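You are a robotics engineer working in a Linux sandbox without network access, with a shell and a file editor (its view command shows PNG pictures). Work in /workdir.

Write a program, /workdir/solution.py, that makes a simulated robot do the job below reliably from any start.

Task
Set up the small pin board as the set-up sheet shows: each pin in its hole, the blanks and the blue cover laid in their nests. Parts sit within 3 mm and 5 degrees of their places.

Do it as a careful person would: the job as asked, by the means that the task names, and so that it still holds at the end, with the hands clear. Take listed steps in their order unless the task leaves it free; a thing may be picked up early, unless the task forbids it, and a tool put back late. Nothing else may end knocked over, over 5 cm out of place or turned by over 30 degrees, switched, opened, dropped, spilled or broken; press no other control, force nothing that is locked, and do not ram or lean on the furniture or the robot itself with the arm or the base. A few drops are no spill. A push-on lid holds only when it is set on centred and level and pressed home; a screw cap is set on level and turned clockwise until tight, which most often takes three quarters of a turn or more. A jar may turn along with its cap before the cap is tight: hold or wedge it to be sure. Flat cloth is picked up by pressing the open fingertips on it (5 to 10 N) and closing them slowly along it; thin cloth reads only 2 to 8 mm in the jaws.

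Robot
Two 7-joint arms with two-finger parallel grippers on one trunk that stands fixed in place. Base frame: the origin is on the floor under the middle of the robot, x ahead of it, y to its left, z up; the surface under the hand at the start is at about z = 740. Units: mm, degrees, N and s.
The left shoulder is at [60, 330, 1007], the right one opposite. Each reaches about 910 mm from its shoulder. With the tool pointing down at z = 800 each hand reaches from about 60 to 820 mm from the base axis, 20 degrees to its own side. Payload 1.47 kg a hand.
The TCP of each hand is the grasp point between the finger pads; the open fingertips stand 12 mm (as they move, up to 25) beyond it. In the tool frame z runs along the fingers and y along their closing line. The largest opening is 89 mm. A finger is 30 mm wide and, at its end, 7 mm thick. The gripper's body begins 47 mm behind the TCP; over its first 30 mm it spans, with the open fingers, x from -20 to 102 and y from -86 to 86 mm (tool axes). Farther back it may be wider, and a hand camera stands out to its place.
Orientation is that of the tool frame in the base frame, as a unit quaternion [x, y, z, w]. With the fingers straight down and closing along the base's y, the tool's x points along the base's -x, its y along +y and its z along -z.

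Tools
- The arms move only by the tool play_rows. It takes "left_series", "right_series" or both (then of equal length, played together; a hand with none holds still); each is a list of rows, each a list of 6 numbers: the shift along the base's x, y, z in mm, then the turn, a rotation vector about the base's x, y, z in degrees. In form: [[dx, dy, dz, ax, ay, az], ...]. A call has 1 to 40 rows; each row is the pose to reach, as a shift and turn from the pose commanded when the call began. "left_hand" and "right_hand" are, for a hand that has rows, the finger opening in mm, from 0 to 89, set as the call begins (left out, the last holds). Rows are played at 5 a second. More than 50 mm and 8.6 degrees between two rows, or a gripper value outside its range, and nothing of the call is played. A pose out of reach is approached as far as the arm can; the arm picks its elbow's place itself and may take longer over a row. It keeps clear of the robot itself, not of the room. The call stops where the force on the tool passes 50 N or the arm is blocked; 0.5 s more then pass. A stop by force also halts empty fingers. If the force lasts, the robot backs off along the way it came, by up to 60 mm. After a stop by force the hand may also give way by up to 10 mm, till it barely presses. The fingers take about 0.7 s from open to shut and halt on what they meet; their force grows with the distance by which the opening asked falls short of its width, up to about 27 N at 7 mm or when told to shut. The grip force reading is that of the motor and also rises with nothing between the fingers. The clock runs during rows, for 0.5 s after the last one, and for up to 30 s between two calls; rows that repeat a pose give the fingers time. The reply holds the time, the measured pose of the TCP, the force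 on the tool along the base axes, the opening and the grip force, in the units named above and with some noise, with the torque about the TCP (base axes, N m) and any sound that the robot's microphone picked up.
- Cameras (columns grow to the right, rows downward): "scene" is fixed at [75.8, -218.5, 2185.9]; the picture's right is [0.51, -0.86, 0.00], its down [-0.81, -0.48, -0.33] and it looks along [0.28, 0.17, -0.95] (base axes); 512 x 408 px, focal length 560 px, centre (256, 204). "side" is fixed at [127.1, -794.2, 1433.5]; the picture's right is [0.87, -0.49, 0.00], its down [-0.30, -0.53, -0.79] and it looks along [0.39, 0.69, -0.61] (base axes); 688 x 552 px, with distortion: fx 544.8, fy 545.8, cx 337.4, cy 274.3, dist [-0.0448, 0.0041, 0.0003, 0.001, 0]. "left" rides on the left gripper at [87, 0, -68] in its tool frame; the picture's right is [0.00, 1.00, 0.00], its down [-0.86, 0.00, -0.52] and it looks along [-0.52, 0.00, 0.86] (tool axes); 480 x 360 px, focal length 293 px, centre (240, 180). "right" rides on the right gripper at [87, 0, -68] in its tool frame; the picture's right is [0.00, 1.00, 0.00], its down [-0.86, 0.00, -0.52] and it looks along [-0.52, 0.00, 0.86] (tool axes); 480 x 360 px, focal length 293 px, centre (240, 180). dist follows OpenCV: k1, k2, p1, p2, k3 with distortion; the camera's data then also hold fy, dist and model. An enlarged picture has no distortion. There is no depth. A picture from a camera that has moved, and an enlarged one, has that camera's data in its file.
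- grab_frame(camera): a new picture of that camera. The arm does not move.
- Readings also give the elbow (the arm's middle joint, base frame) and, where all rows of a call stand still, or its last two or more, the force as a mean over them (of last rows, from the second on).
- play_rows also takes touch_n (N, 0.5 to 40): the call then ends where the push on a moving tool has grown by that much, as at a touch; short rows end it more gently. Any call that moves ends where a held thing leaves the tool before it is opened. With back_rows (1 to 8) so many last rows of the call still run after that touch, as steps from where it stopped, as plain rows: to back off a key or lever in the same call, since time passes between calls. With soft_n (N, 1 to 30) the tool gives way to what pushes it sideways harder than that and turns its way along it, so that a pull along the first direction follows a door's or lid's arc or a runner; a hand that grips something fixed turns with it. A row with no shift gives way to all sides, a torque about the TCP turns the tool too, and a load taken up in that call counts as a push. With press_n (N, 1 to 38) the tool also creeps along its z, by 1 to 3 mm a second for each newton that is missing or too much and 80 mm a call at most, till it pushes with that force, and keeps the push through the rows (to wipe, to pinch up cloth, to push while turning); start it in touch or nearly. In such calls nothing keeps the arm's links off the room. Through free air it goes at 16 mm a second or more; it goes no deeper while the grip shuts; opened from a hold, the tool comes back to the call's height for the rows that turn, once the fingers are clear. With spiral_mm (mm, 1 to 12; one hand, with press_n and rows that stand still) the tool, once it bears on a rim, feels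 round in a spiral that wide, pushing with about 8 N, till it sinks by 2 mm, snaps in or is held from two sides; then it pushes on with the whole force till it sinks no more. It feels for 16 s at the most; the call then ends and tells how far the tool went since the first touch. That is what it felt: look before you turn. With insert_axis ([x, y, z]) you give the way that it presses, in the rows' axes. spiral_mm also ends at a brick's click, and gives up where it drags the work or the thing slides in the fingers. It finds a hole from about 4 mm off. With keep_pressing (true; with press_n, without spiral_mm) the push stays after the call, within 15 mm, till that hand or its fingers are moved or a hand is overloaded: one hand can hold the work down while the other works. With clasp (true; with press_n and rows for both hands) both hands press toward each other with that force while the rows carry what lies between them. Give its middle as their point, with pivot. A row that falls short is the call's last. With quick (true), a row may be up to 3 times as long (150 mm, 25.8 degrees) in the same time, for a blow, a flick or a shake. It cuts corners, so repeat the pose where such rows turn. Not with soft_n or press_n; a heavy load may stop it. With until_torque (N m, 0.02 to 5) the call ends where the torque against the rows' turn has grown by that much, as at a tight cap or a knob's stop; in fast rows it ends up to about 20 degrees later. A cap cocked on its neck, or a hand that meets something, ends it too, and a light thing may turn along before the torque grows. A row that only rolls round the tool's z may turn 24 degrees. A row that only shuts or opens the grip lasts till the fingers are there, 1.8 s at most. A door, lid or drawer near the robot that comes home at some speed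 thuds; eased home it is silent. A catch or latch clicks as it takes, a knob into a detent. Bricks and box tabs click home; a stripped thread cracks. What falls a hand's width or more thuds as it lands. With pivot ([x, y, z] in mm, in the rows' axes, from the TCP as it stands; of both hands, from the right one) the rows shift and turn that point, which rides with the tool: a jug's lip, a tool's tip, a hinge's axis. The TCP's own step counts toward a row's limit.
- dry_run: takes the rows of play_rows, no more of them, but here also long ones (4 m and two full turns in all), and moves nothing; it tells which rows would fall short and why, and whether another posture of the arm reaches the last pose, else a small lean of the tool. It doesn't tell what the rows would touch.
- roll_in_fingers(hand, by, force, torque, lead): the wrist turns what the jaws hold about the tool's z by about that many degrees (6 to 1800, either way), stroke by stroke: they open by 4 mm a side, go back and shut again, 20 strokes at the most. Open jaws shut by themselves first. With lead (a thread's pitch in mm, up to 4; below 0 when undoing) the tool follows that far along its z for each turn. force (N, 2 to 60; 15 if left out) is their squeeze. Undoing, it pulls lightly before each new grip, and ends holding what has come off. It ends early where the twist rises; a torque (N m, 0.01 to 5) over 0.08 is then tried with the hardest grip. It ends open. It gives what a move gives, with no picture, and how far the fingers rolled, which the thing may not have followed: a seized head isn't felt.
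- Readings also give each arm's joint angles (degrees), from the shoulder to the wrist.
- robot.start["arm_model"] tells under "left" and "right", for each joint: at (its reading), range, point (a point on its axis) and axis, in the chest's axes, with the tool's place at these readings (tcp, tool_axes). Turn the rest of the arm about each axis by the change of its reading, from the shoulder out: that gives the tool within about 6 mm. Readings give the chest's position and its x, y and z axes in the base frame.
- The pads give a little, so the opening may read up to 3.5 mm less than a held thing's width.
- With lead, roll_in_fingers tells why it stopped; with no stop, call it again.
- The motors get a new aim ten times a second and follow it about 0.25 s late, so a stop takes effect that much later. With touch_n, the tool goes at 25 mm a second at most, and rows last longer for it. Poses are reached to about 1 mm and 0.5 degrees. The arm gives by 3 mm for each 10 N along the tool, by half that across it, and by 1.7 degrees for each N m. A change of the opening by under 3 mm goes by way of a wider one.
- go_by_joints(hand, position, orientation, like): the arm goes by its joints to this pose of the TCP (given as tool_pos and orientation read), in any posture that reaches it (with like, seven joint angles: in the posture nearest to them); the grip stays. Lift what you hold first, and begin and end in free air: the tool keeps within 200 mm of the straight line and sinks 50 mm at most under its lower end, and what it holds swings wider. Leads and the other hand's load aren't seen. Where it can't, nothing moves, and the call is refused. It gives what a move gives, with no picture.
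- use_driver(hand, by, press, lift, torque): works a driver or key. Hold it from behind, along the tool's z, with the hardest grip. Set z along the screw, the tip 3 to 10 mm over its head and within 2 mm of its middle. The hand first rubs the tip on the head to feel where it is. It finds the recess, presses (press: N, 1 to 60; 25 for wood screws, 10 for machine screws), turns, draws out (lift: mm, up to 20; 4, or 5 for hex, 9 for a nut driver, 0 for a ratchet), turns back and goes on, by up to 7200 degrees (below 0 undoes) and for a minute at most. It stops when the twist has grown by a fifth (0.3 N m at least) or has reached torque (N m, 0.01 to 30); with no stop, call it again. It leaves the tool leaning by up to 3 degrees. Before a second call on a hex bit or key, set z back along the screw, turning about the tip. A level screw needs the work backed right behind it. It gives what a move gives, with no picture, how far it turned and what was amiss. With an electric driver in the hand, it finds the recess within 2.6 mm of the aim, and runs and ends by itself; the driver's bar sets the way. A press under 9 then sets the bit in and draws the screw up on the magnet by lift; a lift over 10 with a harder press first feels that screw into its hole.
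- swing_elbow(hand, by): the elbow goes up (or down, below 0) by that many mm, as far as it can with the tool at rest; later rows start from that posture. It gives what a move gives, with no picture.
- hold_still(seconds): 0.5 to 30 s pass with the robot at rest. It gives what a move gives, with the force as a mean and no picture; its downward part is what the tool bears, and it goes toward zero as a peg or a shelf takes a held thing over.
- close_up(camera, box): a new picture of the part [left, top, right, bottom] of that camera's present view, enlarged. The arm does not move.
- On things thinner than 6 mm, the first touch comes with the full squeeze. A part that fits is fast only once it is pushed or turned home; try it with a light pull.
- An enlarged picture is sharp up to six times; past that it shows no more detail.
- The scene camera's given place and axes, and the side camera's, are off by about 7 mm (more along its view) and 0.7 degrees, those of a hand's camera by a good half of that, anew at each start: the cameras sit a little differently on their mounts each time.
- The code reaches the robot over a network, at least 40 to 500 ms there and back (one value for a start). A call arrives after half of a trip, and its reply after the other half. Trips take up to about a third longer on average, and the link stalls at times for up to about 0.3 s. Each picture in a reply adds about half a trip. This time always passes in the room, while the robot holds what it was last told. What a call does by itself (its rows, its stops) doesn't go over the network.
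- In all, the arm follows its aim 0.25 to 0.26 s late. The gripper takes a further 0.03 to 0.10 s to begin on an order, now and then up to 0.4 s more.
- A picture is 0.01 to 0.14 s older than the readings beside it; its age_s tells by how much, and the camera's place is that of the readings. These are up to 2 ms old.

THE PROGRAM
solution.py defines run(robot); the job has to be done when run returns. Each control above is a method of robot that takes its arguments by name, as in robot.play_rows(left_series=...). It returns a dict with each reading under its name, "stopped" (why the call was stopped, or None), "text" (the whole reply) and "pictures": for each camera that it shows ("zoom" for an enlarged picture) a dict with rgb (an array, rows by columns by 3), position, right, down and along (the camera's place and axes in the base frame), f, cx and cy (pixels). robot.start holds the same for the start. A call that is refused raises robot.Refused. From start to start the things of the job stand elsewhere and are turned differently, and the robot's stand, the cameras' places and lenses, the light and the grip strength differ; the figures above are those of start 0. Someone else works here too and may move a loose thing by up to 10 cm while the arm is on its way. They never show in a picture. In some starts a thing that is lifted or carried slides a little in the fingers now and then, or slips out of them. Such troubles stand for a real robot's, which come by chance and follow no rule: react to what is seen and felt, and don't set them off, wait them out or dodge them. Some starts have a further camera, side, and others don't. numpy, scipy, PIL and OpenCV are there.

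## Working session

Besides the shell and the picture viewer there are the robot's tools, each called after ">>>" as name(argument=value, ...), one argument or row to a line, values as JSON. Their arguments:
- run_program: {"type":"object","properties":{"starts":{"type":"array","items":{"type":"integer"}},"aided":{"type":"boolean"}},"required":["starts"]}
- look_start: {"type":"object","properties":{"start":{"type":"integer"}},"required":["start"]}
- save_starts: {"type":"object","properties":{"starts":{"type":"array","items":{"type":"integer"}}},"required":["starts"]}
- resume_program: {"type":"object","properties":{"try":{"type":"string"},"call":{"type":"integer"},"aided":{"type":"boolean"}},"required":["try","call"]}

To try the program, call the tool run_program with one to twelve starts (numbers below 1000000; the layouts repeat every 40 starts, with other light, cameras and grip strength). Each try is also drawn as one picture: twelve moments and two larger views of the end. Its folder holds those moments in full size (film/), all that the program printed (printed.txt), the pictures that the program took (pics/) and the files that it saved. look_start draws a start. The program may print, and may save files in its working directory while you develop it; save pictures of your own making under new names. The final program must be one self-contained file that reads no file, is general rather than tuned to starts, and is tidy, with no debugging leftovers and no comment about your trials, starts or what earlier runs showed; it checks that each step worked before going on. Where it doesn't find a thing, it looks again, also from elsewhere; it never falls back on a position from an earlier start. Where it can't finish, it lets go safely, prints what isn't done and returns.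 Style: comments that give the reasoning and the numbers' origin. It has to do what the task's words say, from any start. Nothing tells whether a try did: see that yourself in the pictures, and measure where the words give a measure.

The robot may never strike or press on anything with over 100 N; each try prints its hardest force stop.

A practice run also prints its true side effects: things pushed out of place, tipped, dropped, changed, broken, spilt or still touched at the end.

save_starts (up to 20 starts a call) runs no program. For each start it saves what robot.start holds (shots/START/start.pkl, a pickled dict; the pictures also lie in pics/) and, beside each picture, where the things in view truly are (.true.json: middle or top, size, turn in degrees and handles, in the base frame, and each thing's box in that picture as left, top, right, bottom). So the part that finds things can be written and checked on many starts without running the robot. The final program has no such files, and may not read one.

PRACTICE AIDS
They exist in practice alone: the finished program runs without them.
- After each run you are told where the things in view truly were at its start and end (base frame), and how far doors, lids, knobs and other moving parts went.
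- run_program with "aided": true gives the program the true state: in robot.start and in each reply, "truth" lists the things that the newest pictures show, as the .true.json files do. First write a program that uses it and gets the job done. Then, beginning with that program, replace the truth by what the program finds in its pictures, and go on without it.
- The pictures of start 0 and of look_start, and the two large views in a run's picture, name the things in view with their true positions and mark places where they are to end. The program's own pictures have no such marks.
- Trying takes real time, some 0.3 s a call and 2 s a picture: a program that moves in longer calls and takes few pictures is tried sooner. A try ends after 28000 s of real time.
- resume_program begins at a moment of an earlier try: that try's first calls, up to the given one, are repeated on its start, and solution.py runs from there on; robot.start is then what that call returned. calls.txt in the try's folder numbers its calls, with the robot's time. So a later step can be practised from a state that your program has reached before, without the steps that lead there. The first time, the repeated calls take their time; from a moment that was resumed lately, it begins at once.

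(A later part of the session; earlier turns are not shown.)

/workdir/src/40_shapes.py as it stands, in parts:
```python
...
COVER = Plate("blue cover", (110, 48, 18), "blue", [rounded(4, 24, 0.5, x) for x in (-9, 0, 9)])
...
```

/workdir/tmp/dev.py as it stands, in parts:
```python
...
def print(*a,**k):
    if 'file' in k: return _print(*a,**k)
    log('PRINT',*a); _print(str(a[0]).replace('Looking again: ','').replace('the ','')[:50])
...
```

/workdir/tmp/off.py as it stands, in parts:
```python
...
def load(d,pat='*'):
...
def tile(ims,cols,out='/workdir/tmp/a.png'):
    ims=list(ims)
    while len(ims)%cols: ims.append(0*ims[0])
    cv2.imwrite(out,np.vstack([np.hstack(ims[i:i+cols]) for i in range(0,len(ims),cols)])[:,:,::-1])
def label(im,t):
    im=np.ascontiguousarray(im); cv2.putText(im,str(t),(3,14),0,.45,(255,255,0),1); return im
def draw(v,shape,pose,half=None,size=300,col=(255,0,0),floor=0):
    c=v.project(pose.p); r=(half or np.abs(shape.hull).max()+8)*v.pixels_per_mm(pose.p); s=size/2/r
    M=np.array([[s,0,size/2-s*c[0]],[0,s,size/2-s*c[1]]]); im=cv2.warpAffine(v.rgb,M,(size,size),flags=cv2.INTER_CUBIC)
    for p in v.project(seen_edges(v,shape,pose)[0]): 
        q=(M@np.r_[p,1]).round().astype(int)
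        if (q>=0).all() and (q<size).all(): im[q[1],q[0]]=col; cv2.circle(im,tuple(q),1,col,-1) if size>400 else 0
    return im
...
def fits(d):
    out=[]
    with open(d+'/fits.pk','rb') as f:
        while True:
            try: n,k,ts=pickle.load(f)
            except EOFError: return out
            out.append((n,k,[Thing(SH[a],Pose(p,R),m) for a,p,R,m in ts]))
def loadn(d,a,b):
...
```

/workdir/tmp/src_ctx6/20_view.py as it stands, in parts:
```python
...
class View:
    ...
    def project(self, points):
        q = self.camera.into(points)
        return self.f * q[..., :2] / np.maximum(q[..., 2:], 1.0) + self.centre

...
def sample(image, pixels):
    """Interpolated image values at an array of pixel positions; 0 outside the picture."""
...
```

```bash
cd /workdir && cat src/80_job.py
```

```text
# ---------------------------------------------------------------------------
# Doing the job
# ---------------------------------------------------------------------------

class Job:
    # Where each hand looks from, on its own side: x, y and the lean that points its camera down.
    # Nearly every spot of the table then shows in two pictures or more.
    STATIONS = [(550, y, 33) for y in (520, 370, 220, 70)] + [(360, y, 12) for y in (70, 220, 370, 520)]
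    # Strips come before notched blanks, whose outline they nearly contain.
    STOCK = {PIERCED: 1, STRIP: 2, NOTCHED: 2, COVER: 1, PIN: 11}
    # The task allows 3 mm and 5 degrees; the rest is left for the error of measuring.
    OFF_MM, OFF_DEGREES = 2.2, 3.0
    MOST_STEPS, MOST_SETBACKS = 70, 16      # the job takes 17 steps and a few detours

    def __init__(self, robot):
        self.robot, readings = robot, dict(robot.start)
        self.arms = [Arm(robot, name, readings) for name in ("right", "left")]
        self.at_work = list(self.arms)      # the arms that are not parked
        self.board, self.places = None, []
        self.fixtures, self.things, self.errors = [], [], []

    def besides(self, thing):
        return self.fixtures + [other for other in self.things if other is not thing]

    # Getting about ---------------------------------------------------------

    def work_with(self, arm):
        """One arm works at a time, while the other is parked."""
        for other in self.at_work[::-1]:
            if other is not arm:
                self.park(other)
        self.at_work = [arm] if arm else []

    def park(self, arm):
        if arm.can_follow([self.aloft(arm.pose), arm.parked]):
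            self.travel(arm, arm.parked)
        else:       # a joint's limit bars the straight way; the way by joints may dip by 50 mm
            arm.move(self.aloft(arm.pose.shifted(-UP * 70)).shifted(UP * 70))
        arm.straighten()

    def aloft(self, pose, load=None):
        """The pose, raised till the hand and its load pass over everything."""
        points = hand_points(60)[::4]
        points = pose.out(np.r_[points, load.hull] if load else points)
        rise = max(SAFE_Z - points[:, 2].min(), 0)
        while clearance(points + UP * rise, self.besides(None)) < 15:
            rise += 10
        return pose.shifted(UP * rise)

    def travel(self, arm, *goals, opening=None):
        """Go straight up, then over the goals.

        Loads go at about 70 mm/s: a pin that slips out at that speed has too little energy to topple.
        """
        aloft = partial(self.aloft, load=arm.load)
        if aloft(arm.pose).p[2] > arm.pose.p[2] + 5:
            arm.move(aloft(arm.pose), pace=0.4)
        waypoints = map(aloft, arm.path(list(map(aloft, goals)), pace=1.7))
        arm.move(*waypoints, pace=0.38 if arm.load else 1.0, opening=opening)

    def lane(self, arm, goal):
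        """Waypoints along rows 4 and 5, which have no pins for a part to fall on, as far as they are in easy reach."""
        first, last = self.board.into([arm.pose.p, goal.p])
        ends = np.clip([first[0], last[0]], -BOARD.length / 2 - 40, BOARD.length / 2 + 40)
        poses = [Pose(self.board.out([x, PITCH / 2, last[2]]), goal.R) for x in np.linspace(*ends, int(np.ptp(ends) / 60))]
        return [pose for pose in poses if arm.strain(pose) < arm.strain(goal) + 1]

    def reaches(self, arm, *stops):
        """Ask the robot whether the arm can go down to each (pose, load) in turn."""
        self.work_with(arm)
        goals = [self.aloft(arm.pose)]
        for pose, load in stops:
            goals += [self.aloft(pose, load), pose, self.aloft(pose, stops[-1][1])]
        return arm.can_follow(goals)

    # Looking ---------------------------------------------------------------

    def tour(self, arm, variant):
        """Pictures of an arm's half of the table; each variant looks from other places."""
        self.work_with(arm)
        dx, dy, z, yaw = [(0, 0, 1025, 0), (-20, 50, 1050, 20), (20, -50, 1040, -20)][variant % 3]
        views = []
        for x, y, lean in self.STATIONS:
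            station = Pose(np.array([x + dx, y * arm.side + dy, z]), pointing_down(yaw, lean))
            self.travel(arm, station, opening=0)        # shut, the fingers hide least
            views.append(arm.look())
        return views

    def spot_board(self, arm, variant):
        self.work_with(arm)
        arm.mount = arm.given_mount
        for x, y in np.roll([(480, -80), (420, -170), (540, 0)], variant, axis=0):
            self.travel(arm, Pose(np.array([x, y, 1070.0]), pointing_down(0, 24)), opening=0)
            board = find_board(arm.look())
            if board:
                return board
        raise Failed("the board is not to be seen")

    def get_to_know_the_bench(self, variant):
        """Find the board, calibrate both cameras on it, and find everything else."""
        for arm in self.at_work:
            arm.unwind()
        self.work_with(None)
        views, board = [], self.spot_board(self.arms[0], variant)
        for arm in self.arms:
            views += self.tour(arm, variant)
            for yaw in np.array([45, -45, -135]) * arm.side:
                self.travel(arm, Pose(board.p + [-20, 70 * arm.side, 140], pointing_down(yaw, 5)))
                views.append(arm.look())
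            board = calibrate(views, board)
            arm.cast = colour_cast([view for view in views if view.arm is arm], board)
        self.board, self.places = board, places_on(board)
        self.fixtures = [Thing(BOARD, board), *find_sheets(views, board)]
        self.fixtures += search(views, BLOCK, 1, self.fixtures)
        self.take_stock(views)
        self.fixtures += [Thing(RIB, thing.pose.shifted(-UP * thing.shape.height)) for thing in self.things
                          if thing.shape in (STRIP, NOTCHED, PIERCED) and clearance(thing.hull, self.fixtures[:1]) > 1]

    def survey(self, variant):
        self.work_with(None)
        self.take_stock([view for arm in self.arms for view in self.tour(arm, variant)])

    def take_stock(self, views):
        """Keep the things that are still where they were, and search for the others."""
        def still_there(thing):
            covered = clearance(thing.pose.p[None] + UP, self.besides(thing)) < 0
            if covered or sum(view.shows(thing.hull).mean() for view in views) < 1.5:
                return True         # too little is seen of its place to say otherwise
            seen = Thing(thing.shape, fit(views, thing.shape, thing.pose, LEVEL))
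            thing.merit = likeness(views, seen.shape, seen.pose)
            return (np.linalg.norm(seen.hull - thing.hull, axis=1).max() < 3
                    and thing.merit > (DOUBTFUL if thing.shape is PIN else LIKELY))

        def missing(shape):
            return self.STOCK[shape] - sum(thing.shape is shape for thing in self.things)

        gone = [thing for thing in self.things if not still_there(thing)]
        self.things = [thing for thing in self.things if thing not in gone]
        for shape in self.STOCK:
            self.things += search(views, shape, missing(shape), self.besides(None), self.errors)
        for thing in gone:      # a part that is nowhere else is under the one that has fallen on its place
            if missing(thing.shape) and any(lies_under(thing, other) for other in self.things):
                self.things.append(thing)

    def inspect(self, arm, thing, shift=np.zeros(3)):
        """Look at a thing from above it and bring its pose up to date. It may have gone as far as shift."""
        shape, pose, region = thing.shape, thing.pose, np.r_[thing.hull, thing.hull + shift]
        views = [arm.look(region)]
        guesses = [pose.shifted(part) for part in np.linspace(0, shift, int(np.linalg.norm(shift) / 5) + 1)]
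        if shape is PIN and pose.tilt > 30:     # from afar, a fallen pin's head is not always told from its spigot
            guesses.append(pin_pose(pose.p, -pose.axis))
        if rest(shape, pose):       # at a known height, one picture tells where it is
            seen = max((settle(views, shape, guess) for guess in guesses), key=lambda seen: seen.merit)
        else:
            sideways = arm.pose.R[:, 1] * np.sign(arm.pose.R[:, 1] @ (self.board.p - arm.pose.p))
            self.travel(arm, arm.pose.shifted(70 * sideways))
            seen = locate(views + [arm.look(region)], shape, *guesses)
        if seen.merit < (DOUBTFUL if shape is PIN else LIKELY):
            raise Failed(f"the {shape.name} is not where it was", thing)
        thing.pose, thing.merit = seen.pose, seen.merit

    @staticmethod
    def measure_load(arm):
        """See how the load sits: it may have slid or turned between the pads, but not across them."""
        load = arm.load
        view = arm.look(arm.pose.out(load.hull))
        expected = view.tool @ load.pose
        slides = [(x, 0, 0) for x in (0, 4, -4, 8, -8)] + [(0, 0, z) for z in (-5, 5, 10, 15)]
        poses = [fit([view], load.shape, view.tool @ load.pose.shifted(slide), (6, 0.6, 6, 0.6, 3, 0.6), view.tool.R)
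                 for slide in slides]
        # A slide along the line of sight hardly shows, so of like fits the nearer is taken.
        seen = max(poses, key=lambda pose: likeness([view], load.shape, pose) - np.linalg.norm(pose.p - expected.p) / 100)
        load.merit = likeness([view], load.shape, seen)
        if load.merit < DOUBTFUL:
            raise Failed(f"the {load.shape.name} does not sit right in the fingers")
        load.pose = view.tool.inverse() @ seen

    # Handling --------------------------------------------------------------

    def pick_up(self, thing, way):
        """Look again and grip, unless the thing, seen from close by, needs another grasp."""
        arm, in_hand = way.arm, way.pick.inverse() @ thing.pose
        self.travel(arm, way.pick.shifted(UP * 60), opening=80)
        self.inspect(arm, thing)
        pick = thing.pose @ in_hand.inverse()
        turned = np.linalg.norm(turn_of(pick.R @ way.pick.R.T))
        if turned > 30 or clearance(pick.out(hand_points(way.opening)), self.besides(thing)) < 0:
            return
        hover = 1.5 * lies_flush(thing, self.besides(thing))        # the last of the way is then felt
        self.travel(arm, pick, opening=way.opening)
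        arm.align(self.aloft(pick), within=1.5)
        arm.lower(pick.shifted(UP * hover))
        arm.align(pick.shifted(UP * hover), within=0.9)
        if hover:
            arm.bear_evenly(hover + 4)
        arm.grip(thing, in_hand)

    def set_down(self, way):
        """Carry the load over its place, measure it, and let it down till it is borne."""
        arm, place, load = way.arm, way.place, way.arm.load
        depth = place.entry - way.goal.out(load.shape.hull)[:, 2].min()

        def home():
            return touch_down(way.goal @ load.pose.inverse(), place)

        def above_entry(gap):
            return (way.goal @ load.pose.inverse()).shifted(UP * (depth + gap) + place.leeway)

        def is_home():
            # A pin on a hole's rim is 14 mm too high, a part on the pins more.
            return arm.pose.p[2] < home().p[2] + 5

        self.travel(arm, *([] if load.shape is PIN else self.lane(arm, above_entry(22))), above_entry(22))
        arm.lower(above_entry(22))
        self.measure_load(arm)
        if clearance(home().out(hand_points(load.shape.width)), self.besides(None)) < -0.5:
            raise Failed(f"the {load.shape.name} has slid too far to be set down")
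        if np.any(place.leeway):
            # Come down clear of the pins, then go up to them, short of a hair.
            arm.align(above_entry(5), within=1.0)
            arm.lower(home().shifted(UP * 5 + place.leeway))
            self.measure_load(arm)
            arm.align(home().shifted(UP * 3 + 0.12 * place.leeway))
            if load.shape is COVER:
                arm.press(3, 3)
            else:
                arm.align(home().shifted(0.12 * place.leeway))
        else:
            arm.align(above_entry(5))
            arm.press(8 if load.shape is PIN and depth > 5 else 4, depth + 5)
            if not is_home():
                arm.press(10, 6, spiral_mm=4)
        if not is_home():
            raise Failed(f"the {place.name} did not go home")

    def transfer(self, thing, way):
        arm = way.arm
        self.pick_up(thing, way)
        if not arm.load:
            return
        taken_at = arm.pose
        self.things.remove(thing)
        try:
            self.set_down(way)
        except Failed:
            if arm.load:        # put it back rather than drop it
                self.travel(arm, taken_at)
                arm.lower(taken_at.shifted(UP * 12))
                arm.align(taken_at.shifted(UP * 12), within=0.9)
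                arm.press(4, 14)
            # What slipped right over its place may well have landed in it.
            if arm.load or np.linalg.norm((arm.pose.p - way.put.p)[:2]) > 8:
                raise
        arm.set_fingers(letting_go(thing.shape))
        thing.pose, thing.moves = way.place.pose, thing.moves + 1
        self.things.append(thing)
        self.travel(arm, arm.pose.shifted(UP * 60))
        arm.set_fingers(80)
        self.inspect(arm, thing)

    def shove(self, thing, arm, touch, shift):
        self.travel(arm, touch.shifted(UP * 60), opening=80)
        before = thing.pose
        self.inspect(arm, thing)
        touch = thing.pose @ before.inverse() @ touch
        self.travel(arm, touch, opening=0)
        arm.lower(touch.shifted(UP * 8))
        arm.align(touch.shifted(UP * 8))
        arm.press(5, 8)
        arm.play(arm.path([arm.pose.shifted(shift)], pace=0.08), press_n=5, touch_n=12)
        self.travel(arm, arm.pose.shifted(UP * 60))
        arm.set_fingers(80)
        before = thing.pose
        self.inspect(arm, thing, shift)
        if (thing.pose.p - before.p) @ unit(shift) < max(0.2 * np.linalg.norm(shift), 1):
            thing.stuck += (unit(shift),)

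    def let_go(self):
        """Open the fingers where they are, and lift them clear."""
        for arm in self.at_work:
            arm.set_fingers(min(arm.opening + 10, 89))
            arm.move(self.aloft(arm.pose), pace=0.3)

    # The course of the job -------------------------------------------------

    def sort_out(self):
        """The places that are still empty, and the things that are not in a place."""
        def sits_in(thing, place):
            off = place.pose.inverse() @ thing.pose
            turned = 0 if thing.shape is PIN else abs(wrap(off.yaw, thing.shape.symmetry))
            return (thing.shape is place.shape and np.linalg.norm(off.p[:2]) < self.OFF_MM
                    and abs(off.p[2]) < 2.5 and max(turned, off.tilt) < self.OFF_DEGREES)

        empty, loose = [], list(self.things)
        for place in self.places:
            thing = next((thing for thing in loose if sits_in(thing, place)), None)
            if thing:
                loose.remove(thing)
            else:
                empty.append(place)
        return empty, loose

    def options(self, place, loose):
        """What can be done toward filling a place, best first, as (arm, stops on its way, action)."""
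        def priority(thing):
            distance = np.linalg.norm(thing.pose.p - place.pose.p)
            if thing.shape is not PIN or distance < 45:
                return distance - 10000
            # Most pins lie on the left, so those that the right arm reaches are kept for the right
            # half of the board. Standing pins go first, to make room round fallen ones.
            right_half = np.sign(self.board.into(place.pose.p)[0])
            return right_half * np.linalg.norm(thing.pose.p - self.arms[0].shoulder) + 1000 * (thing.pose.tilt > 8)

        def moving(thing, places, limit=np.inf):
            loose_others = [other for other in loose if other is not thing]
            places = [each for each in places if clearance(each.pose.out(each.shape.hull), loose_others) > 1]
            for way in transfers(thing, places, self.arms, self.besides(thing), limit)[:6]:
                load = Thing(thing.shape, way.pick.inverse() @ thing.pose)
                yield way.arm, [(way.pick, None), (way.put, load)], partial(self.transfer, thing, way)

        def sliding(thing, ways):
            for arm, touch, shift in ways[:4]:
                yield arm, [(touch, None)], partial(self.shove, thing, arm, touch, shift)

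        def by_detour(pin, limit=np.inf):
            if pin.moves < (2 if limit == EASY else 5):     # more would be going round in circles
                for places in detours(pin, self.board, self.arms, self.besides(pin)):
                    yield from moving(pin, places, limit)

        wanted = sorted((thing for thing in loose if thing.shape is place.shape), key=priority)
        on_top = [other for other in loose if any(lies_under(thing, other) for thing in wanted)]
        candidates = [thing for thing in wanted if not any(lies_under(thing, other) for other in on_top)]
        pins = [thing for thing in candidates if thing.shape is PIN]
        # A fallen pin needs much room. It goes as soon as it has that, as pins set later may hem it in.
        for pin in pins:
            if pin.pose.tilt > 8 and has_room(pin, self.besides(pin)):
                yield from moving(pin, [place], EASY)
                yield from by_detour(pin, EASY)
        for thing in candidates:
            if np.any(place.leeway):
                yield from sliding(thing, nudges(thing, place, self.arms, self.besides(thing)))
            yield from moving(thing, [place])
        for pin in pins:
            yield from by_detour(pin)
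        for thing in on_top + candidates:
            if thing.shape is not PIN or thing.pose.tilt > 70:
                yield from sliding(thing, shoves(thing, self.arms, self.besides(thing)))

    def advance(self, place, loose):
        for arm, stops, action in self.options(place, loose):
            if self.reaches(arm, *stops):
                return action()
        raise Failed(f"no way found to place the {place.name}", *(thing for thing in loose if thing.shape is place.shape))

    def check_the_board(self):
        """Look the whole board over, as later steps may have disturbed earlier ones."""
        arm, views = self.at_work[0], []
        for x, y in ((-70, 100), (10, 100), (10, -50), (-70, -50)):
            self.travel(arm, Pose(self.board.p + [x, y * arm.side, 200], pointing_down(0, 24)), opening=0)
            views.append(arm.look())
        self.take_stock(views)

    def run(self):
        setbacks, unsure = 0, True
        for _ in range(self.MOST_STEPS):
            try:
                if unsure:
                    self.let_go()
                    (self.survey if self.board else self.get_to_know_the_bench)(setbacks)
                    unsure = False
                empty, loose = self.sort_out()
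                if empty:
                    self.advance(empty[0], loose)
                    continue
                self.check_the_board()
                if not self.sort_out()[0]:
                    break
            except (Failed, self.robot.Refused) as setback:
                print(f"Looking again: {setback}")
                setbacks, unsure = setbacks + 1, True
                self.errors += getattr(setback, "mistaken", ())
                self.things = [thing for thing in self.things if thing not in self.errors]
                if setbacks > self.MOST_SETBACKS:
                    break
        try:
            self.let_go()
            self.work_with(None)
        except (Failed, self.robot.Refused) as setback:
            print(f"Could not park the arms: {setback}")
        undone = [place.name for place in self.sort_out()[0]] if self.board else ["everything; no board found"]
        print("Not done: " + ", ".join(undone) if undone else "The board is set up.")


def run(robot):
    Job(robot).run()
```

```bash
cd /workdir && for s in 80 86 96 83; do echo == $s; tail -1 runs/028_start$s/log.txt; awk '/MOVE blue cover/{f=1} f' runs/028_start$s/log.txt | cut -c1-150 | grep -v "DRY" | head -32; done
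```

```text
== 80
794 END real 1426 cpu 91 pics 84 board 475.17 -50.04 760.0 -90.02
737 MOVE blue cover [491.9 222.5 758. ] tilt 0 yaw 80 m 0.85 -> blue cover left cost 2.3 op 59.0 tilts 0 0 camz 0.0
742    . l 13 {'left_hand': 80.0} [490.8 221.3 844.8] op 79.5 F [0.8 0.8 0.3] J [ -5.   6.  20. 132.  -3.  42. -84.] el 1294 
742  inspect v 77 blue cover [491.8 222.7 758. ] tilt 0 yaw 80 m 0.90 moved [-0.   0.2  0. ] 
743    . l 2 {'left_hand': 59.0} [492.5 222.1 844.1] op 58.6 F [ 0.7  0.2 -0.3] J [ -5.   6.  19. 132.  -3.  42. -84.] el 1296 
744    . l 2 {'touch_n': 6} [491.  223.5 830.5] op 58.6 F [-0.9 -0.8 -0.5] J [ -5.   8.  19. 133.  -4.  40. -84.] el 1289 
746    . l 3 {'touch_n': 6} [492.6 221.9 808.9] op 58.6 F [-0.5 -0.4 -0.3] J [ -5.  11.  19. 133.  -6.  37. -82.] el 1285 
747    . l 3 {'touch_n': 6} [492.2 222.8 787.5] op 58.6 F [-0.8  0.5 -0.2] J [ -4.  14.  18. 134.  -8.  33. -80.] el 1281 
749    . l 3 {'touch_n': 6} [491.9 223.5 764.9] op 58.6 F [0.  0.7 0.7] J [ -4.  17.  17. 134. -10.  30. -79.] el 1270 
750    . l 3 {'left_hand': 0.0} [491.9 223.6 764.9] op 47.8 F [0.  0.4 0.4] J [ -4.  17.  17. 134. -10.  30. -79.] el 1270 
752    . l 7 {} [490.9 223.4 853.5] op 47.8 F [-0.2 -1.  -1.4] J [ -6.   5.  20. 132.  -2.  44. -85.] el 1294 
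757    . l 23 {} [408.5  45.1 856.3] op 47.8 F [ 0.6  0.5 -0.1] J [ 11.   6.  28. 130.  -4.  45. -48.] el 1294 
757  held v 78 m 0.85 slid [-0.1 -0.3  1. ] [ 0.  -0.5 -0.2] 
758    . l 2 {} [408.   45.3 840.1] op 47.8 F [ 0.5 -0.1 -0.9] J [ 11.   8.  28. 132.  -5.  41. -47.] el 1290 
759    . l 1 {'touch_n': 6} [407.2  44.3 834.6] op 47.8 F [-0.2 -0.1 -1.1] J [ 11.   8.  28. 132.  -6.  40. -47.] el 1290 
761    . l 3 {'touch_n': 6} [407.3  44.4 812.6] op 47.8 F [-0.1 -0.3 -0.6] J [ 12.  12.  27. 132.  -8.  37. -45.] el 1284 
762    . l 3 {'touch_n': 6} [407.3  44.5 791.1] op 47.8 F [ 0.3  0.2 -0.9] J [ 13.  15.  26. 133. -11.  34. -43.] el 1279 
762  held v 79 m 0.84 slid [ 0.5  0.  -0.6] [ 0.  -0.  -0.1] 
763    . l 2 {} [409.7  46.7 789.4] op 47.8 F [-0.8 -0.6 -1.2] J [ 13.  15.  26. 133. -12.  34. -43.] el 1273 
764    . l 2 {} [411.1  47.7 789.3] op 47.8 F [-0.8 -0.8  1.1] J [ 12.  15.  26. 133. -11.  34. -44.] el 1278 
765    . l 2 {} [410.1  47.1 788. ] op 47.8 F [ 1.  -0.3 -0.6] J [ 12.  15.  26. 133. -11.  34. -43.] el 1277 
766    . l 2 {} [410.7  46.2 788.9] op 47.8 F [-0.3  0.5  0.3] J [ 13.  15.  26. 133. -12.  34. -43.] el 1275 
767    . l 2 {} [410.8  47.8 788.7] op 47.8 F [-0.4  0.1  0.5] J [ 13.  15.  26. 133. -12.  34. -43.] el 1279 
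768    . l 2 {} [410.3  47.5 788.4] op 47.8 F [-0.4  0.6  0.4] J [ 12.  15.  26. 133. -11.  34. -43.] el 1279 
770    . l 7 {'press_n': 3} [410.7  46.9 785.2] op 47.8 F [-0.4  1.5  2.9] J [ 13.  16.  25. 133. -12.  33. -43.] el 1277 
772    . l 3 {'left_hand': 58.0} [410.5  47.1 784.2] op 58.1 F [-0.6  0.2 -0.7] J [ 12.  16.  26. 133. -11.  33. -43.] el 1275 
773    . l 5 {} [410.3  46.2 846.2] op 58.1 F [ 0.6  0.  -0.2] J [ 10.   7.  28. 131.  -4.  43. -48.] el 1293 
774    . l 2 {} [410.5  47.3 844. ] op 58.1 F [-0.2  0.5 -0.2] J [ 10.   8.  28. 131.  -4.  42. -48.] el 1293 
776    . l 3 {'left_hand': 80.0} [410.4  47.3 844. ] op 79.9 F [ 0.3 -0.5 -0.1] J [ 10.   8.  28. 131.  -4.  42. -48.] el 1293 
776  inspect v 80 blue cover [410.6  45.7 778. ] tilt 0 yaw -90 m 0.83 moved [-0.6 -1.3  0. ] 
780    . l 17 {'left_hand': 0.0} [405.8  50.6 960.5] op 0.1 F [0.5 0.9 0.6] J [  8. -19.  36. 141.  -9.  37.  50.] el 1300 
781    . l 3 {'left_hand': 0.0} [485.3  48.8 958.7] op 0.1 F [ 0.   0.2 -0.5] J [  1.  -4.  37. 129. -20.  37.  52.] el 1303 
784    . l 7 {'left_hand': 0.0} [484.8 -99.3 960.5] op 0.1 F [-0.2 -0.1  0.7] J [ 16.  20.  40. 103. -41.  53.  75.] el 1270 
== 86
1149 END real 1712 cpu 102 pics 120 board 525.16 -100.11 760.0 -89.97
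1079 MOVE blue cover [548.7 215.7 758. ] tilt 0 yaw 100 m 0.79 -> blue cover left cost 0.9 op 66 tilts 0 0 camz 0.0
1085    . l 13 {'left_hand': 80.0} [547.6 213.9 842.8] op 79.7 F [ 0.  -0.2  0.5] J [ -2.  16.  16. 119.  -6.  46. -62.] el 1272 
1085  inspect v 113 blue cover [548.6 216.6 758. ] tilt 0 yaw 100 m 0.94 moved [-0.1  0.9  0. ] 
1086    . l 2 {'left_hand': 66.0} [548.4 216.7 844. ] op 65.7 F [0.2 0.8 0.3] J [ -2.  16.  16. 120.  -6.  45. -62.] el 1278 
1088    . l 2 {'touch_n': 6} [548.7 218.1 831.5] op 65.7 F [0.1 0.1 0.5] J [ -2.  17.  16. 120.  -6.  44. -62.] el 1275 
1090    . l 3 {'touch_n': 6} [549.4 217.9 807.8] op 65.7 F [-0.4 -0.1 -0.1] J [ -2.  20.  15. 120.  -8.  41. -62.] el 1266 
1091    . l 3 {'touch_n': 6} [550.3 216.  786.4] op 65.7 F [ 0.   0.8 -1.1] J [ -1.  23.  14. 121.  -9.  38. -60.] el 1257 
1093    . l 3 {'touch_n': 6} [548.9 216.9 765.4] op 65.7 F [0.  0.6 0.5] J [ -1.  25.  14. 121. -10.  35. -60.] el 1250 
1094    . l 3 {'left_hand': 0.0} [548.5 216.2 765.9] op 48.2 F [0.  0.7 0. ] J [ -1.  25.  14. 121. -10.  35. -60.] el 1250 
1097    . l 7 {} [547.  217.4 854. ] op 48.2 F [ 0.6 -0.7 -1.4] J [ -3.  14.  16. 119.  -6.  47. -63.] el 1277 
1102    . l 25 {} [456.7  -7.7 856. ] op 48.2 F [ 1.   0.2 -0.8] J [ 17.  19.  25. 114. -10.  50. -42.] el 1266 
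1102  held v 114 m 0.87 slid [-0.7  0.1  1.9] [ 0.  -0.7 -0.2] 
1104    . l 2 {} [457.6  -5.4 842.1] op 48.2 F [0.2 0.2 0.3] J [ 17.  20.  24. 116. -10.  46. -43.] el 1265 
1105    . l 1 {'touch_n': 6} [457.7  -6.7 836.4] op 48.2 F [ 0.4  0.7 -0.9] J [ 17.  20.  24. 116. -11.  46. -42.] el 1266 
1107    . l 3 {'touch_n': 6} [458.1  -5.8 813.3] op 48.2 F [ 0.2 -1.  -0.2] J [ 18.  23.  24. 116. -12.  43. -42.] el 1256 
1108    . l 3 {'touch_n': 6} [458.2  -4.  791.5] op 48.2 F [-0.5 -0.6 -0.2] J [ 18.  26.  22. 117. -14.  40. -41.] el 1250 
1108  held v 115 m 0.83 slid [ 0.4  0.1 -0.4] [ 0.  -0.1  0. ] 
1110    . l 2 {} [460.8  -4.6 790.8] op 48.2 F [-0.3  0.4 -0.6] J [ 18.  26.  22. 116. -14.  40. -41.] el 1250 
1111    . l 2 {} [460.7  -2.9 789.5] op 48.2 F [-0.7 -0.2 -1.2] J [ 18.  26.  23. 117. -14.  40. -41.] el 1247 
1113    . l 2 {} [460.8  -2.9 789.4] op 48.2 F [-0.1 -0.4 -0.3] J [ 18.  26.  22. 117. -14.  40. -41.] el 1248 
1114    . l 2 {} [461.   -4.4 789.3] op 48.2 F [-1.  -0.7 -1.2] J [ 18.  26.  22. 117. -14.  39. -40.] el 1248 
1115    . l 2 {} [461.7  -3.6 790.2] op 48.2 F [-1.5 -0.1 -0.3] J [ 18.  26.  23. 116. -14.  40. -41.] el 1247 
1116    . l 2 {} [460.3  -3.8 788.8] op 48.2 F [-0.4 -0.6 -0.9] J [ 18.  26.  22. 117. -14.  40. -41.] el 1250 
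1117    . l 2 {} [460.8  -3.  790. ] op 48.2 F [ 0.8  0.3 -1.1] J [ 18.  26.  22. 117. -14.  40. -41.] el 1249 
1118    . l 2 {} [461.   -4.  789.2] op 48.2 F [ 0.  -0.3 -1. ] J [ 18.  26.  22. 117. -14.  39. -41.] el 1248 
1121    . l 7 {'press_n': 3} [461.4  -4.6 786.9] op 48.2 F [-0.8  0.   3.4] J [ 18.  26.  22. 116. -14.  39. -41.] el 1247 
1122    . l 3 {'left_hand': 58.0} [461.1  -4.6 785.5] op 57.8 F [ 0.6 -0.6 -0.2] J [ 18.  27.  22. 116. -14.  39. -41.] el 1246 
1124    . l 5 {} [462.3  -4.3 844.7] op 57.8 F [ 1.4 -0.8  0.2] J [ 16.  20.  25. 115. -10.  47. -44.] el 1267 
1125    . l 2 {} [461.1  -4.1 844.7] op 57.8 F [-0.2  0.   0.5] J [ 16.  20.  25. 115. -10.  47. -44.] el 1268 
1127    . l 3 {'left_hand': 80.0} [461.1  -4.  844.7] op 79.9 F [-0.7  0.1 -0.4] J [ 16.  20.  25. 115. -10.  47. -44.] el 1268 
1127  inspect v 116 blue cover [461.3  -4.9 778. ] tilt 0 yaw -90 m 0.86 moved [ 0.2 -1.8  0. ] 
1131    . l 17 {'left_hand': 0.0} [454.   -0.7 960.8] op 0.0 F [-0.1 -0.1 -0.2] J [ 27.  -2.  18. 126. -26.  41.  63.] el 1305 
== 96
852 END real 1452 cpu 84 pics 83 board 475.08 -50.11 760.0 -89.99
788 MOVE blue cover [484.5 232.9 758. ] tilt 0 yaw 92 m 0.83 -> blue cover left cost 5.0 op 54 tilts 0 0 camz 0.0
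793    . l 13 {'left_hand': 80.0} [484.9 232.9 844.6] op 79.4 F [-0.7 -0.2  0.5] J [ -6.   5.  19. 134.  -2.  42. -74.] el 1295 
793  inspect v 76 blue cover [484.4 233.2 758. ] tilt 0 yaw 92 m 0.95 moved [-0.1  0.2  0. ] 
794    . l 2 {'left_hand': 54.0} [484.3 231.7 844.6] op 53.5 F [0.  0.6 0.1] J [ -6.   4.  19. 134.  -2.  42. -73.] el 1297 
796    . l 2 {'touch_n': 6} [485.  233.6 830.7] op 53.5 F [ 0.4 -0.6  0.1] J [ -6.   6.  18. 134.  -3.  40. -73.] el 1292 
797    . l 3 {'touch_n': 6} [482.6 234.  810.4] op 53.5 F [0.3 0.9 0.6] J [ -6.   9.  18. 136.  -4.  36. -72.] el 1290 
799    . l 3 {'touch_n': 6} [485.9 233.6 786.5] op 53.5 F [0.6 0.6 0.2] J [ -5.  13.  17. 136.  -8.  32. -69.] el 1281 
800    . l 3 {'touch_n': 6} [486.4 232.9 764.8] op 53.5 F [-0.3 -0.6 -1. ] J [ -4.  16.  16. 136.  -9.  29. -68.] el 1274 
801    . l 2 {} [483.6 233.1 764.3] op 53.5 F [0.7 0.3 0.5] J [ -4.  16.  16. 136.  -9.  29. -68.] el 1275 
803    . l 3 {'left_hand': 0.0} [483.8 233.1 764.5] op 48.1 F [-0.5  0.7 -0.4] J [ -4.  16.  16. 136.  -9.  29. -68.] el 1275 
805    . l 7 {} [483.5 235.  854.7] op 48.1 F [0.4 0.8 0.1] J [ -6.   3.  19. 134.  -1.  43. -74.] el 1298 
810    . l 23 {} [407.2  43.  855.3] op 48.1 F [ 1.  -0.1 -0.5] J [ 11.   6.  29. 130.  -4.  45. -47.] el 1294 
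810  held v 77 m 0.82 slid [-0.7  0.   0.3] [ 0.1 -0.1 -0. ] 
812    . l 2 {} [406.6  43.1 840.9] op 48.1 F [ 0.3 -0.4 -1.8] J [ 11.   8.  29. 131.  -6.  42. -46.] el 1294 
813    . l 2 {} [408.2  43.1 838.9] op 48.1 F [ 0.2  0.1 -1.1] J [ 11.   9.  28. 131.  -6.  42. -46.] el 1289 
814    . l 2 {} [407.7  44.1 839.8] op 48.1 F [ 0.8 -0.5 -0.4] J [ 11.   8.  29. 131.  -5.  42. -47.] el 1292 
815    . l 1 {'touch_n': 6} [406.6  43.4 832.6] op 48.1 F [-0.4 -1.  -0.3] J [ 12.   9.  28. 131.  -7.  41. -45.] el 1288 
816    . l 3 {'touch_n': 6} [407.6  45.7 813.1] op 48.1 F [ 0.  -0.9 -1. ] J [ 12.  12.  28. 132.  -9.  37. -44.] el 1284 
818    . l 3 {'touch_n': 6} [409.1  44.3 790.9] op 48.1 F [-0.2  0.4 -0.9] J [ 12.  15.  26. 132. -11.  34. -42.] el 1279 
818  held v 78 m 0.84 slid [-0. -0. -0.] [ 0.  -0.1  0. ] 
819    . l 2 {} [410.2  45.1 789.2] op 48.1 F [-0.4  0.7 -0.1] J [ 12.  16.  26. 132. -12.  35. -43.] el 1273 
820    . l 2 {} [409.4  46.1 787.9] op 48.1 F [ 0.4 -0.6  0.7] J [ 13.  16.  26. 133. -12.  34. -42.] el 1276 
821    . l 2 {} [410.4  45.1 788.6] op 48.1 F [-0.7  0.5  0. ] J [ 12.  16.  26. 132. -12.  34. -43.] el 1277 
822    . l 2 {} [411.2  46.5 789.3] op 48.1 F [ 0.1 -0.5 -0.6] J [ 12.  16.  26. 132. -11.  34. -43.] el 1276 
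823    . l 2 {} [410.1  45.9 787.8] op 48.1 F [-0.3  0.2 -0.3] J [ 13.  16.  26. 132. -12.  34. -42.] el 1279 
824    . l 2 {} [410.4  45.9 789. ] op 48.1 F [ 0.4  0.8 -0.6] J [ 12.  16.  26. 132. -12.  34. -43.] el 1275 
826    . l 7 {'press_n': 3} [410.8  45.2 784.6] op 48.1 F [ 0.2 -0.1  1.5] J [ 13.  16.  26. 132. -12.  34. -42.] el 1274 
827    . l 3 {'left_hand': 58.0} [410.2  45.9 783.6] op 57.9 F [0.  0.4 0.3] J [ 13.  16.  26. 132. -12.  33. -42.] el 1274 
829    . l 5 {} [410.5  46.6 844.1] op 57.9 F [-1.3 -0.5  0. ] J [ 10.   8.  29. 131.  -5.  42. -48.] el 1290 
830    . l 2 {} [409.8  45.9 844.1] op 57.9 F [-0.6  0.2  0.2] J [ 10.   8.  29. 131.  -5.  43. -47.] el 1290 
832    . l 3 {'left_hand': 80.0} [410.   45.9 845.3] op 80.0 F [ 0.4 -0.3  0.4] J [ 10.   8.  29. 131.  -5.  43. -47.] el 1289 
832  inspect v 79 blue cover [410.9  45.1 778. ] tilt 0 yaw -90 m 0.89 moved [-0.2 -1.8  0. ] 
== 83
836 END real 1455 cpu 84 pics 83 board 425.13 -0.1 760.0 -90.03
773 MOVE blue cover [452.3 484.7 758. ] tilt 0 yaw 86 m 0.88 -> blue cover left cost 1.5 op 66 tilts 0 0 camz 0.0
779    . l 19 {'left_hand': 80.0} [450.8 485.1 845.8] op 79.7 F [-0.3  0.7 -0.1] J [ -31.    2.    9.  137.    0.   42. -116.] el 1296 
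779  inspect v 76 blue cover [452.4 484.5 758. ] tilt 0 yaw 86 m 0.94 moved [ 0.1 -0.2  0. ] 
780    . l 2 {'left_hand': 66.0} [452.7 483.8 843.9] op 65.7 F [-1.  -0.3  0.7] J [ -30.    2.    9.  137.   -1.   41. -115.] el 1300 
781    . l 2 {'touch_n': 6} [451.9 484.8 830.1] op 65.7 F [0.5 0.3 0.5] J [ -30.    4.    9.  138.   -1.   39. -116.] el 1297 
782    . l 3 {'touch_n': 6} [453.8 483.9 809.1] op 65.7 F [ 0.8  0.4 -0.1] J [ -30.    7.    9.  138.   -2.   35. -114.] el 1294 
784    . l 3 {'touch_n': 6} [451.4 484.2 787.7] op 65.7 F [-0.1 -0.1  0.1] J [ -35.   10.   13.  139.   -4.   31. -113.] el 1286 
785    . l 3 {'touch_n': 6} [453.1 484.9 765.5] op 65.7 F [ 0.3  0.3 -0.2] J [ -34.   14.   12.  139.   -6.   28. -111.] el 1280 
787    . l 3 {'left_hand': 0.0} [453.  484.8 765.5] op 47.9 F [-0.7  0.3  0.5] J [ -34.   14.   12.  139.   -6.   28. -111.] el 1280 
789    . l 7 {} [451.8 483.4 853.8] op 47.9 F [0. 0. 0.] J [ -35.    1.   13.  137.   -0.   43. -115.] el 1297 
797    . l 38 {} [357.6  96.1 854.3] op 47.9 F [ 0.6  0.  -0.2] J [ -7. -10.  45. 145.  10.  42. -60.] el 1303 
798    . l 2 {} [357.8  94.1 856.6] op 47.9 F [-0.6 -0.1 -0.8] J [ -6. -10.  45. 145.  10.  43. -60.] el 1301 
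798  held v 77 m 0.86 slid [-0.2 -0.2  1.4] [ 0.1  0.  -0.2] 
799    . l 2 {} [358.3  94.4 839.7] op 47.9 F [ 0.5  0.4 -0.9] J [ -7.  -6.  46. 145.   7.  40. -58.] el 1303 
800    . l 1 {'touch_n': 6} [358.   95.4 836.1] op 47.9 F [ 0.2  1.6 -0.7] J [ -7.  -6.  46. 146.   8.  39. -58.] el 1303 
802    . l 3 {'touch_n': 6} [355.8  93.3 814.7] op 47.9 F [ 0.7 -0.4 -0.1] J [ -8.  -2.  47. 147.   2.  34. -53.] el 1301 
803    . l 3 {'touch_n': 6} [358.1  94.3 791.4] op 47.9 F [-0.2 -0.5 -0.8] J [ -8.   4.  46. 148.  -6.  30. -48.] el 1298 
803  held v 78 m 0.86 slid [-0.2 -0.1 -0.1] [-0.1  0.1  0.1] 
804    . l 2 {} [361.1  95.8 789.5] op 47.9 F [-0.2  0.2 -0.5] J [ -8.   5.  45. 147.  -7.  30. -47.] el 1298 
805    . l 2 {} [361.1  95.8 789.5] op 47.9 F [ 0.4 -0.3  0.2] J [ -8.   5.  45. 147.  -7.  30. -47.] el 1298 
806    . l 2 {} [360.5  96.9 789.4] op 47.9 F [ 0.   1.1 -0.9] J [ -8.   5.  45. 147.  -7.  30. -47.] el 1298 
807    . l 2 {} [361.   95.8 789. ] op 47.9 F [ 0.  -0.5 -0.2] J [ -8.   5.  45. 148.  -7.  29. -47.] el 1292 
808    . l 2 {} [360.5  96.7 789.1] op 47.9 F [ 0.9 -0.1 -0.2] J [ -8.   5.  45. 147.  -7.  30. -47.] el 1297 
809    . l 2 {} [360.4  96.7 788.9] op 47.9 F [-0.7  0.2 -0.5] J [ -8.   5.  45. 147.  -7.  30. -48.] el 1297 
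810    . l 2 {} [360.   95.5 788.8] op 47.9 F [-0.2  0.9 -0.2] J [ -8.   5.  45. 148.  -7.  29. -47.] el 1298 
811    . l 2 {} [360.3  97.4 789.5] op 47.9 F [ 0.3  0.3 -1.2] J [ -8.   4.  45. 147.  -7.  30. -47.] el 1298 
813    . l 7 {'press_n': 3} [360.2  96.4 785.6] op 47.9 F [0.2 0.7 1.1] J [ -8.   6.  45. 147.  -8.  29. -46.] el 1294 
814    . l 3 {'left_hand': 58.0} [360.4  96.2 784.6] op 57.8 F [ 0.4 -0.5  0.2] J [ -8.   6.  45. 147.  -9.  29. -46.] el 1294 
816    . l 5 {} [360.3  95.8 843.8] op 57.8 F [0.  0.9 0.5] J [ -7.  -7.  45. 145.   8.  40. -58.] el 1304 
817    . l 2 {} [359.6  96.8 845. ] op 57.8 F [ 0.7 -0.6  0. ] J [ -7.  -8.  45. 145.   8.  40. -59.] el 1301 
818    . l 3 {'left_hand': 80.0} [359.6  96.8 845. ] op 79.7 F [ 0.4 -0.3  0.4] J [ -7.  -8.  45. 145.   8.  40. -59.] el 1301 
818  inspect v 79 blue cover [360.4  96.  778. ] tilt 0 yaw -90 m 0.85 moved [-0.8 -1.   0. ] 
```

```bash
cd /workdir && grep -l "small cover" runs/*/*.txt 2>/dev/null | head; ls runs/028_start80 | head -20; cat tmp/off.py
```

```text
calls.txt
film
film.png
fits.pk
log.txt
pics
printed.txt
solution.py
v001.pkl
v002.pkl
v003.pkl
v004.pkl
v005.pkl
v006.pkl
v007.pkl
v008.pkl
v009.pkl
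v010.pkl
v011.pkl
v012.pkl
import glob,pickle,os,time,sys,numpy as np,cv2
for f in sorted(glob.glob('/workdir/src/*.py')): exec(compile(open(f).read(),f,'exec'))
np.set_printoptions(suppress=True,precision=2,linewidth=200)
class FakeArm: pass
def load(d,pat='*'):
    arms={}; V={}
    fs=sorted(glob.glob(d+'/'+pat+'.pkl'))
    for f in fs:
        p=pickle.load(open(f,'rb'))
        if not isinstance(p,dict) or 'arm' not in p: continue
        if 'png' in p: p['rgb']=cv2.imdecode(p['png'],1)
        a=arms.setdefault(p['arm'],FakeArm()); a.name=p['arm']; a.pose=Pose(p['p'],p['R']); a.opening=p['opening']; a.given_mount=Pose(*p['gm'])
        if not hasattr(a,'mount') or not np.allclose(p['m'][0],p['gm'][0]): a.mount=Pose(*p['m'])
        a.cast=p.get('cast',np.ones(3))
        v=View(p,a); v.truth=p.get('truth'); v.name=os.path.basename(f)[:-4]; V[v.name]=v
    return V
def ortho(v,c,z,half=(100,100),s=2,yaw=-90):
    u,w=np.meshgrid(np.arange(-half[0],half[0],1/s),np.arange(half[1],-half[1],-1/s))
    return sample(v.rgb,v.project(Pose.flat(c[0],c[1],z,yaw).out(np.stack([u,w,0*u],-1))))
def best_view(V,c):
    return min((v for v in V if sample(v.clear,v.project(np.array(c)+corners([(-30,-30,0),(30,30,0)]))).min()>.9),key=lambda v:np.linalg.norm((v.camera.p-c)[:2])/(v.camera.p-c)[2],default=V[0])
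def tile(ims,cols,out='/workdir/tmp/a.png'):
    ims=list(ims)
    while len(ims)%cols: ims.append(0*ims[0])
    cv2.imwrite(out,np.vstack([np.hstack(ims[i:i+cols]) for i in range(0,len(ims),cols)])[:,:,::-1])
def label(im,t):
    im=np.ascontiguousarray(im); cv2.putText(im,str(t),(3,14),0,.45,(255,255,0),1); return im
def draw(v,shape,pose,half=None,size=300,col=(255,0,0),floor=0):
    c=v.project(pose.p); r=(half or np.abs(shape.hull).max()+8)*v.pixels_per_mm(pose.p); s=size/2/r
    M=np.array([[s,0,size/2-s*c[0]],[0,s,size/2-s*c[1]]]); im=cv2.warpAffine(v.rgb,M,(size,size),flags=cv2.INTER_CUBIC)
    for p in v.project(seen_edges(v,shape,pose)[0]): 
        q=(M@np.r_[p,1]).round().astype(int)
        if (q>=0).all() and (q<size).all(): im[q[1],q[0]]=col; cv2.circle(im,tuple(q),1,col,-1) if size>400 else 0
    return im
def loadcal(s):
    V=load(f'/workdir/runs/008_start{s}'); S=[V[f'v{i:02d}'] for i in range(17)]
    for v in S: v.arm.mount=v.arm.given_mount
    b=calibrate(S,find_board(S[4]) or find_board(S[2]))
    for a in {v.arm for v in S}: a.cast=colour_cast([v for v in S if v.arm is a],b)
    return V,S,b
DS=(0,4,9,17,23,24,26,36)
SH={x.name:x for x in (PIN,STRIP,NOTCHED,PIERCED,COVER,BOARD,BLOCK,RIB,SHEET)}
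def fake_arms():
    out=[]
    for n,sd in (('left',1),('right',-1)):
        a=Arm.__new__(Arm); a.name=n; a.side=sd; a.shoulder=np.array([60,330.*sd,1007]); a.readings={n+'_tool_pos':[400,400*sd,1000],n+'_orientation':[1,0,0,0]}; out.append(a)
    return out
def fits(d):
    out=[]
    with open(d+'/fits.pk','rb') as f:
        while True:
            try: n,k,ts=pickle.load(f)
            except EOFError: return out
            out.append((n,k,[Thing(SH[a],Pose(p,R),m) for a,p,R,m in ts]))
def loadn(d,a,b):
    fs=[f'{d}/v{i:03d}.pkl' for i in range(a,b+1)]; last={}
    for f in sorted(glob.glob(d+'/v*.pkl'))[::-1]:
        p=pickle.load(open(f,'rb')); last.setdefault(p['arm'],p)
        if len(last)==2: break
    out=[]
    for f in fs:
        p=pickle.load(open(f,'rb')); p['rgb']=cv2.imdecode(p['png'],1); a=FakeArm(); a.name=p['arm']; a.pose=Pose(p['p'],p['R']); a.opening=p['opening']
        a.mount=Pose(*last[a.name]['m']); a.cast=last[a.name]['cast']; v=View(p,a); v.truth=p['truth']; out.append(v)
    return out
def mosaic(views,z=762,x=(850,170),y=(560,-640),s=2.):
    xs,ys=np.meshgrid(np.arange(*x,-s),np.arange(*y,-s),indexing='ij'); P=np.stack([xs,ys,0*xs+z],-1)
    acc=np.zeros(P.shape,np.uint8); w=np.full(xs.shape,9.)
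    for v in views:
        c=v.camera.p; r=np.hypot(xs-c[0],ys-c[1])/(c[2]-z); m=v.shows(P)&(r<w); acc[m]=sample(v.rgb,v.project(P))[m]; w[m]=r[m]
    return acc
CH={47:48,50:47,51:76,53:47,54:47,56:47,59:51,60:47}
```

```bash
cd /workdir && cat > tmp/w1.py <<'E'
import glob,pickle,numpy as np
from collections import defaultdict
out=defaultdict(list)
for d in sorted(glob.glob('/workdir/runs/02[2-8]_start*')+glob.glob('/workdir/runs/01[2-4]_start*')):
    for f in sorted(glob.glob(d+'/v*.pkl')):
        p=pickle.load(open(f,'rb'))
        for t in p.get('truth') or []:
            if 'cover' in t['name']: out[d].append((f[-7:-4],t))
for d,l in out.items(): print(d[-12:],len(l),l[0][0],l[0][1]['centre'],l[-1][0],l[-1][1]['centre'])
print(l[-1][1])
E
python3 tmp/w1.py
```

```text
Traceback (most recent call last):
  File "/workdir/tmp/w1.py", line 10, in <module>
    print(l[-1][1])
          ^
NameError: name 'l' is not defined
```

```bash
cd /workdir && grep -rl "cover" --include=*.json . | head; grep -rl "small cover" --include=*.txt runs | head; grep -l "small cover" runs/011*/v*.pkl | head
```

```text
(no output)
```

```bash
cd /workdir && cat > tmp/w2.py <<'E'
exec(open('/workdir/tmp/off.py').read())
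ims=[]
for s in (80,86,96):
    d=f'/workdir/runs/028_start{s}'
    F=[f for f in fits(d) if f[1] in('held','inspect') and f[2][0].shape is COVER]
    for n,k,T in F[-2:]:
        v=loadn(d,n,n)[0]
        ims.append(label(draw(v,COVER,T[0].pose,half=75,size=520),f'{s} {k}'))
tile([ims[i] for i in (0,2,4,1,3,5)],3)
E
python3 tmp/w2.py
```

```text
(no output)
```

View /workdir/tmp/a.png

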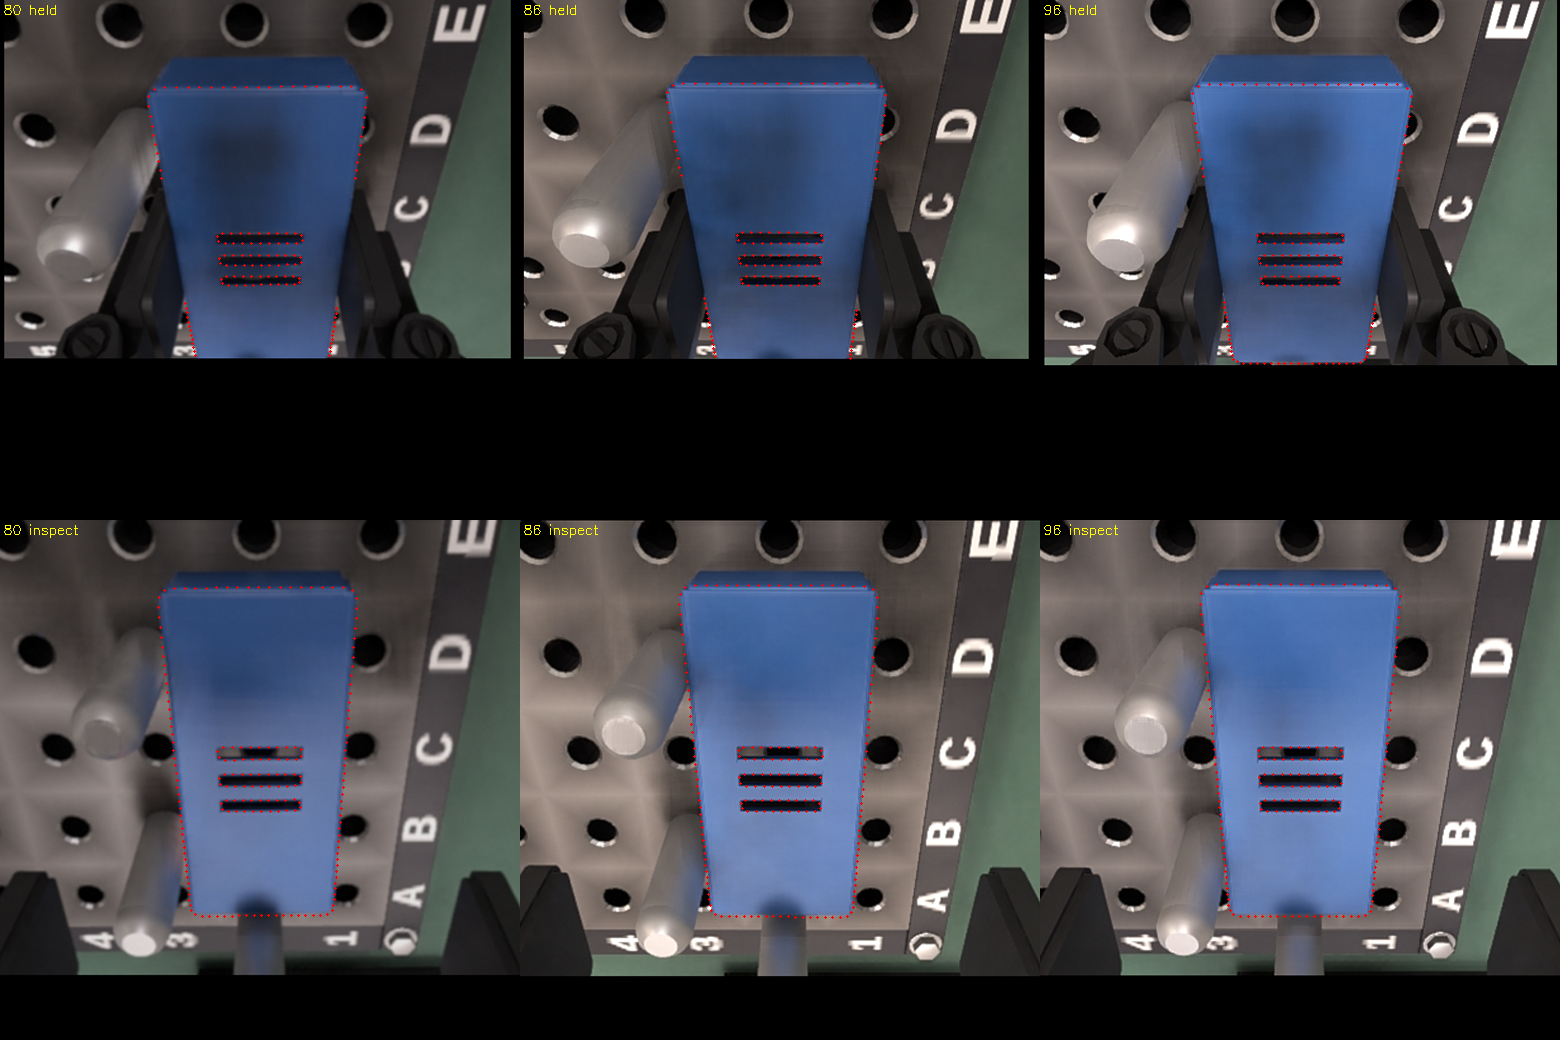

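```bash
cd /workdir && cat > tmp/w3.py <<'E'
exec(open('/workdir/tmp/off.py').read())
ims=[]
for s in (80,86,96,83):
    d=f'/workdir/runs/028_start{s}'
    F=[f for f in fits(d) if f[1] in('inspect',) and f[2][0].shape is COVER]
    for n,k,T in F[-2:]:
        v=loadn(d,n,n)[0]; P=T[0].pose
        for z in (0,-18):
            u,w=np.meshgrid(np.arange(-66,66,.1),np.arange(4,-4,-.1))
            im=sample(v.rgb,v.project(P.out(np.stack([u,w+(14 if z else 9),0*u+z],-1)))).copy()
            for x in (-56,-55,-54,54,55,56,0,-9,9): im[:12,int((x+66)*10)]=(255,0,0)
            ims.append(label(im,f'{s} {P.p.round(1)} z{z}'))
tile(ims,1)
E
python3 tmp/w3.py
```

```text
(no output)
```

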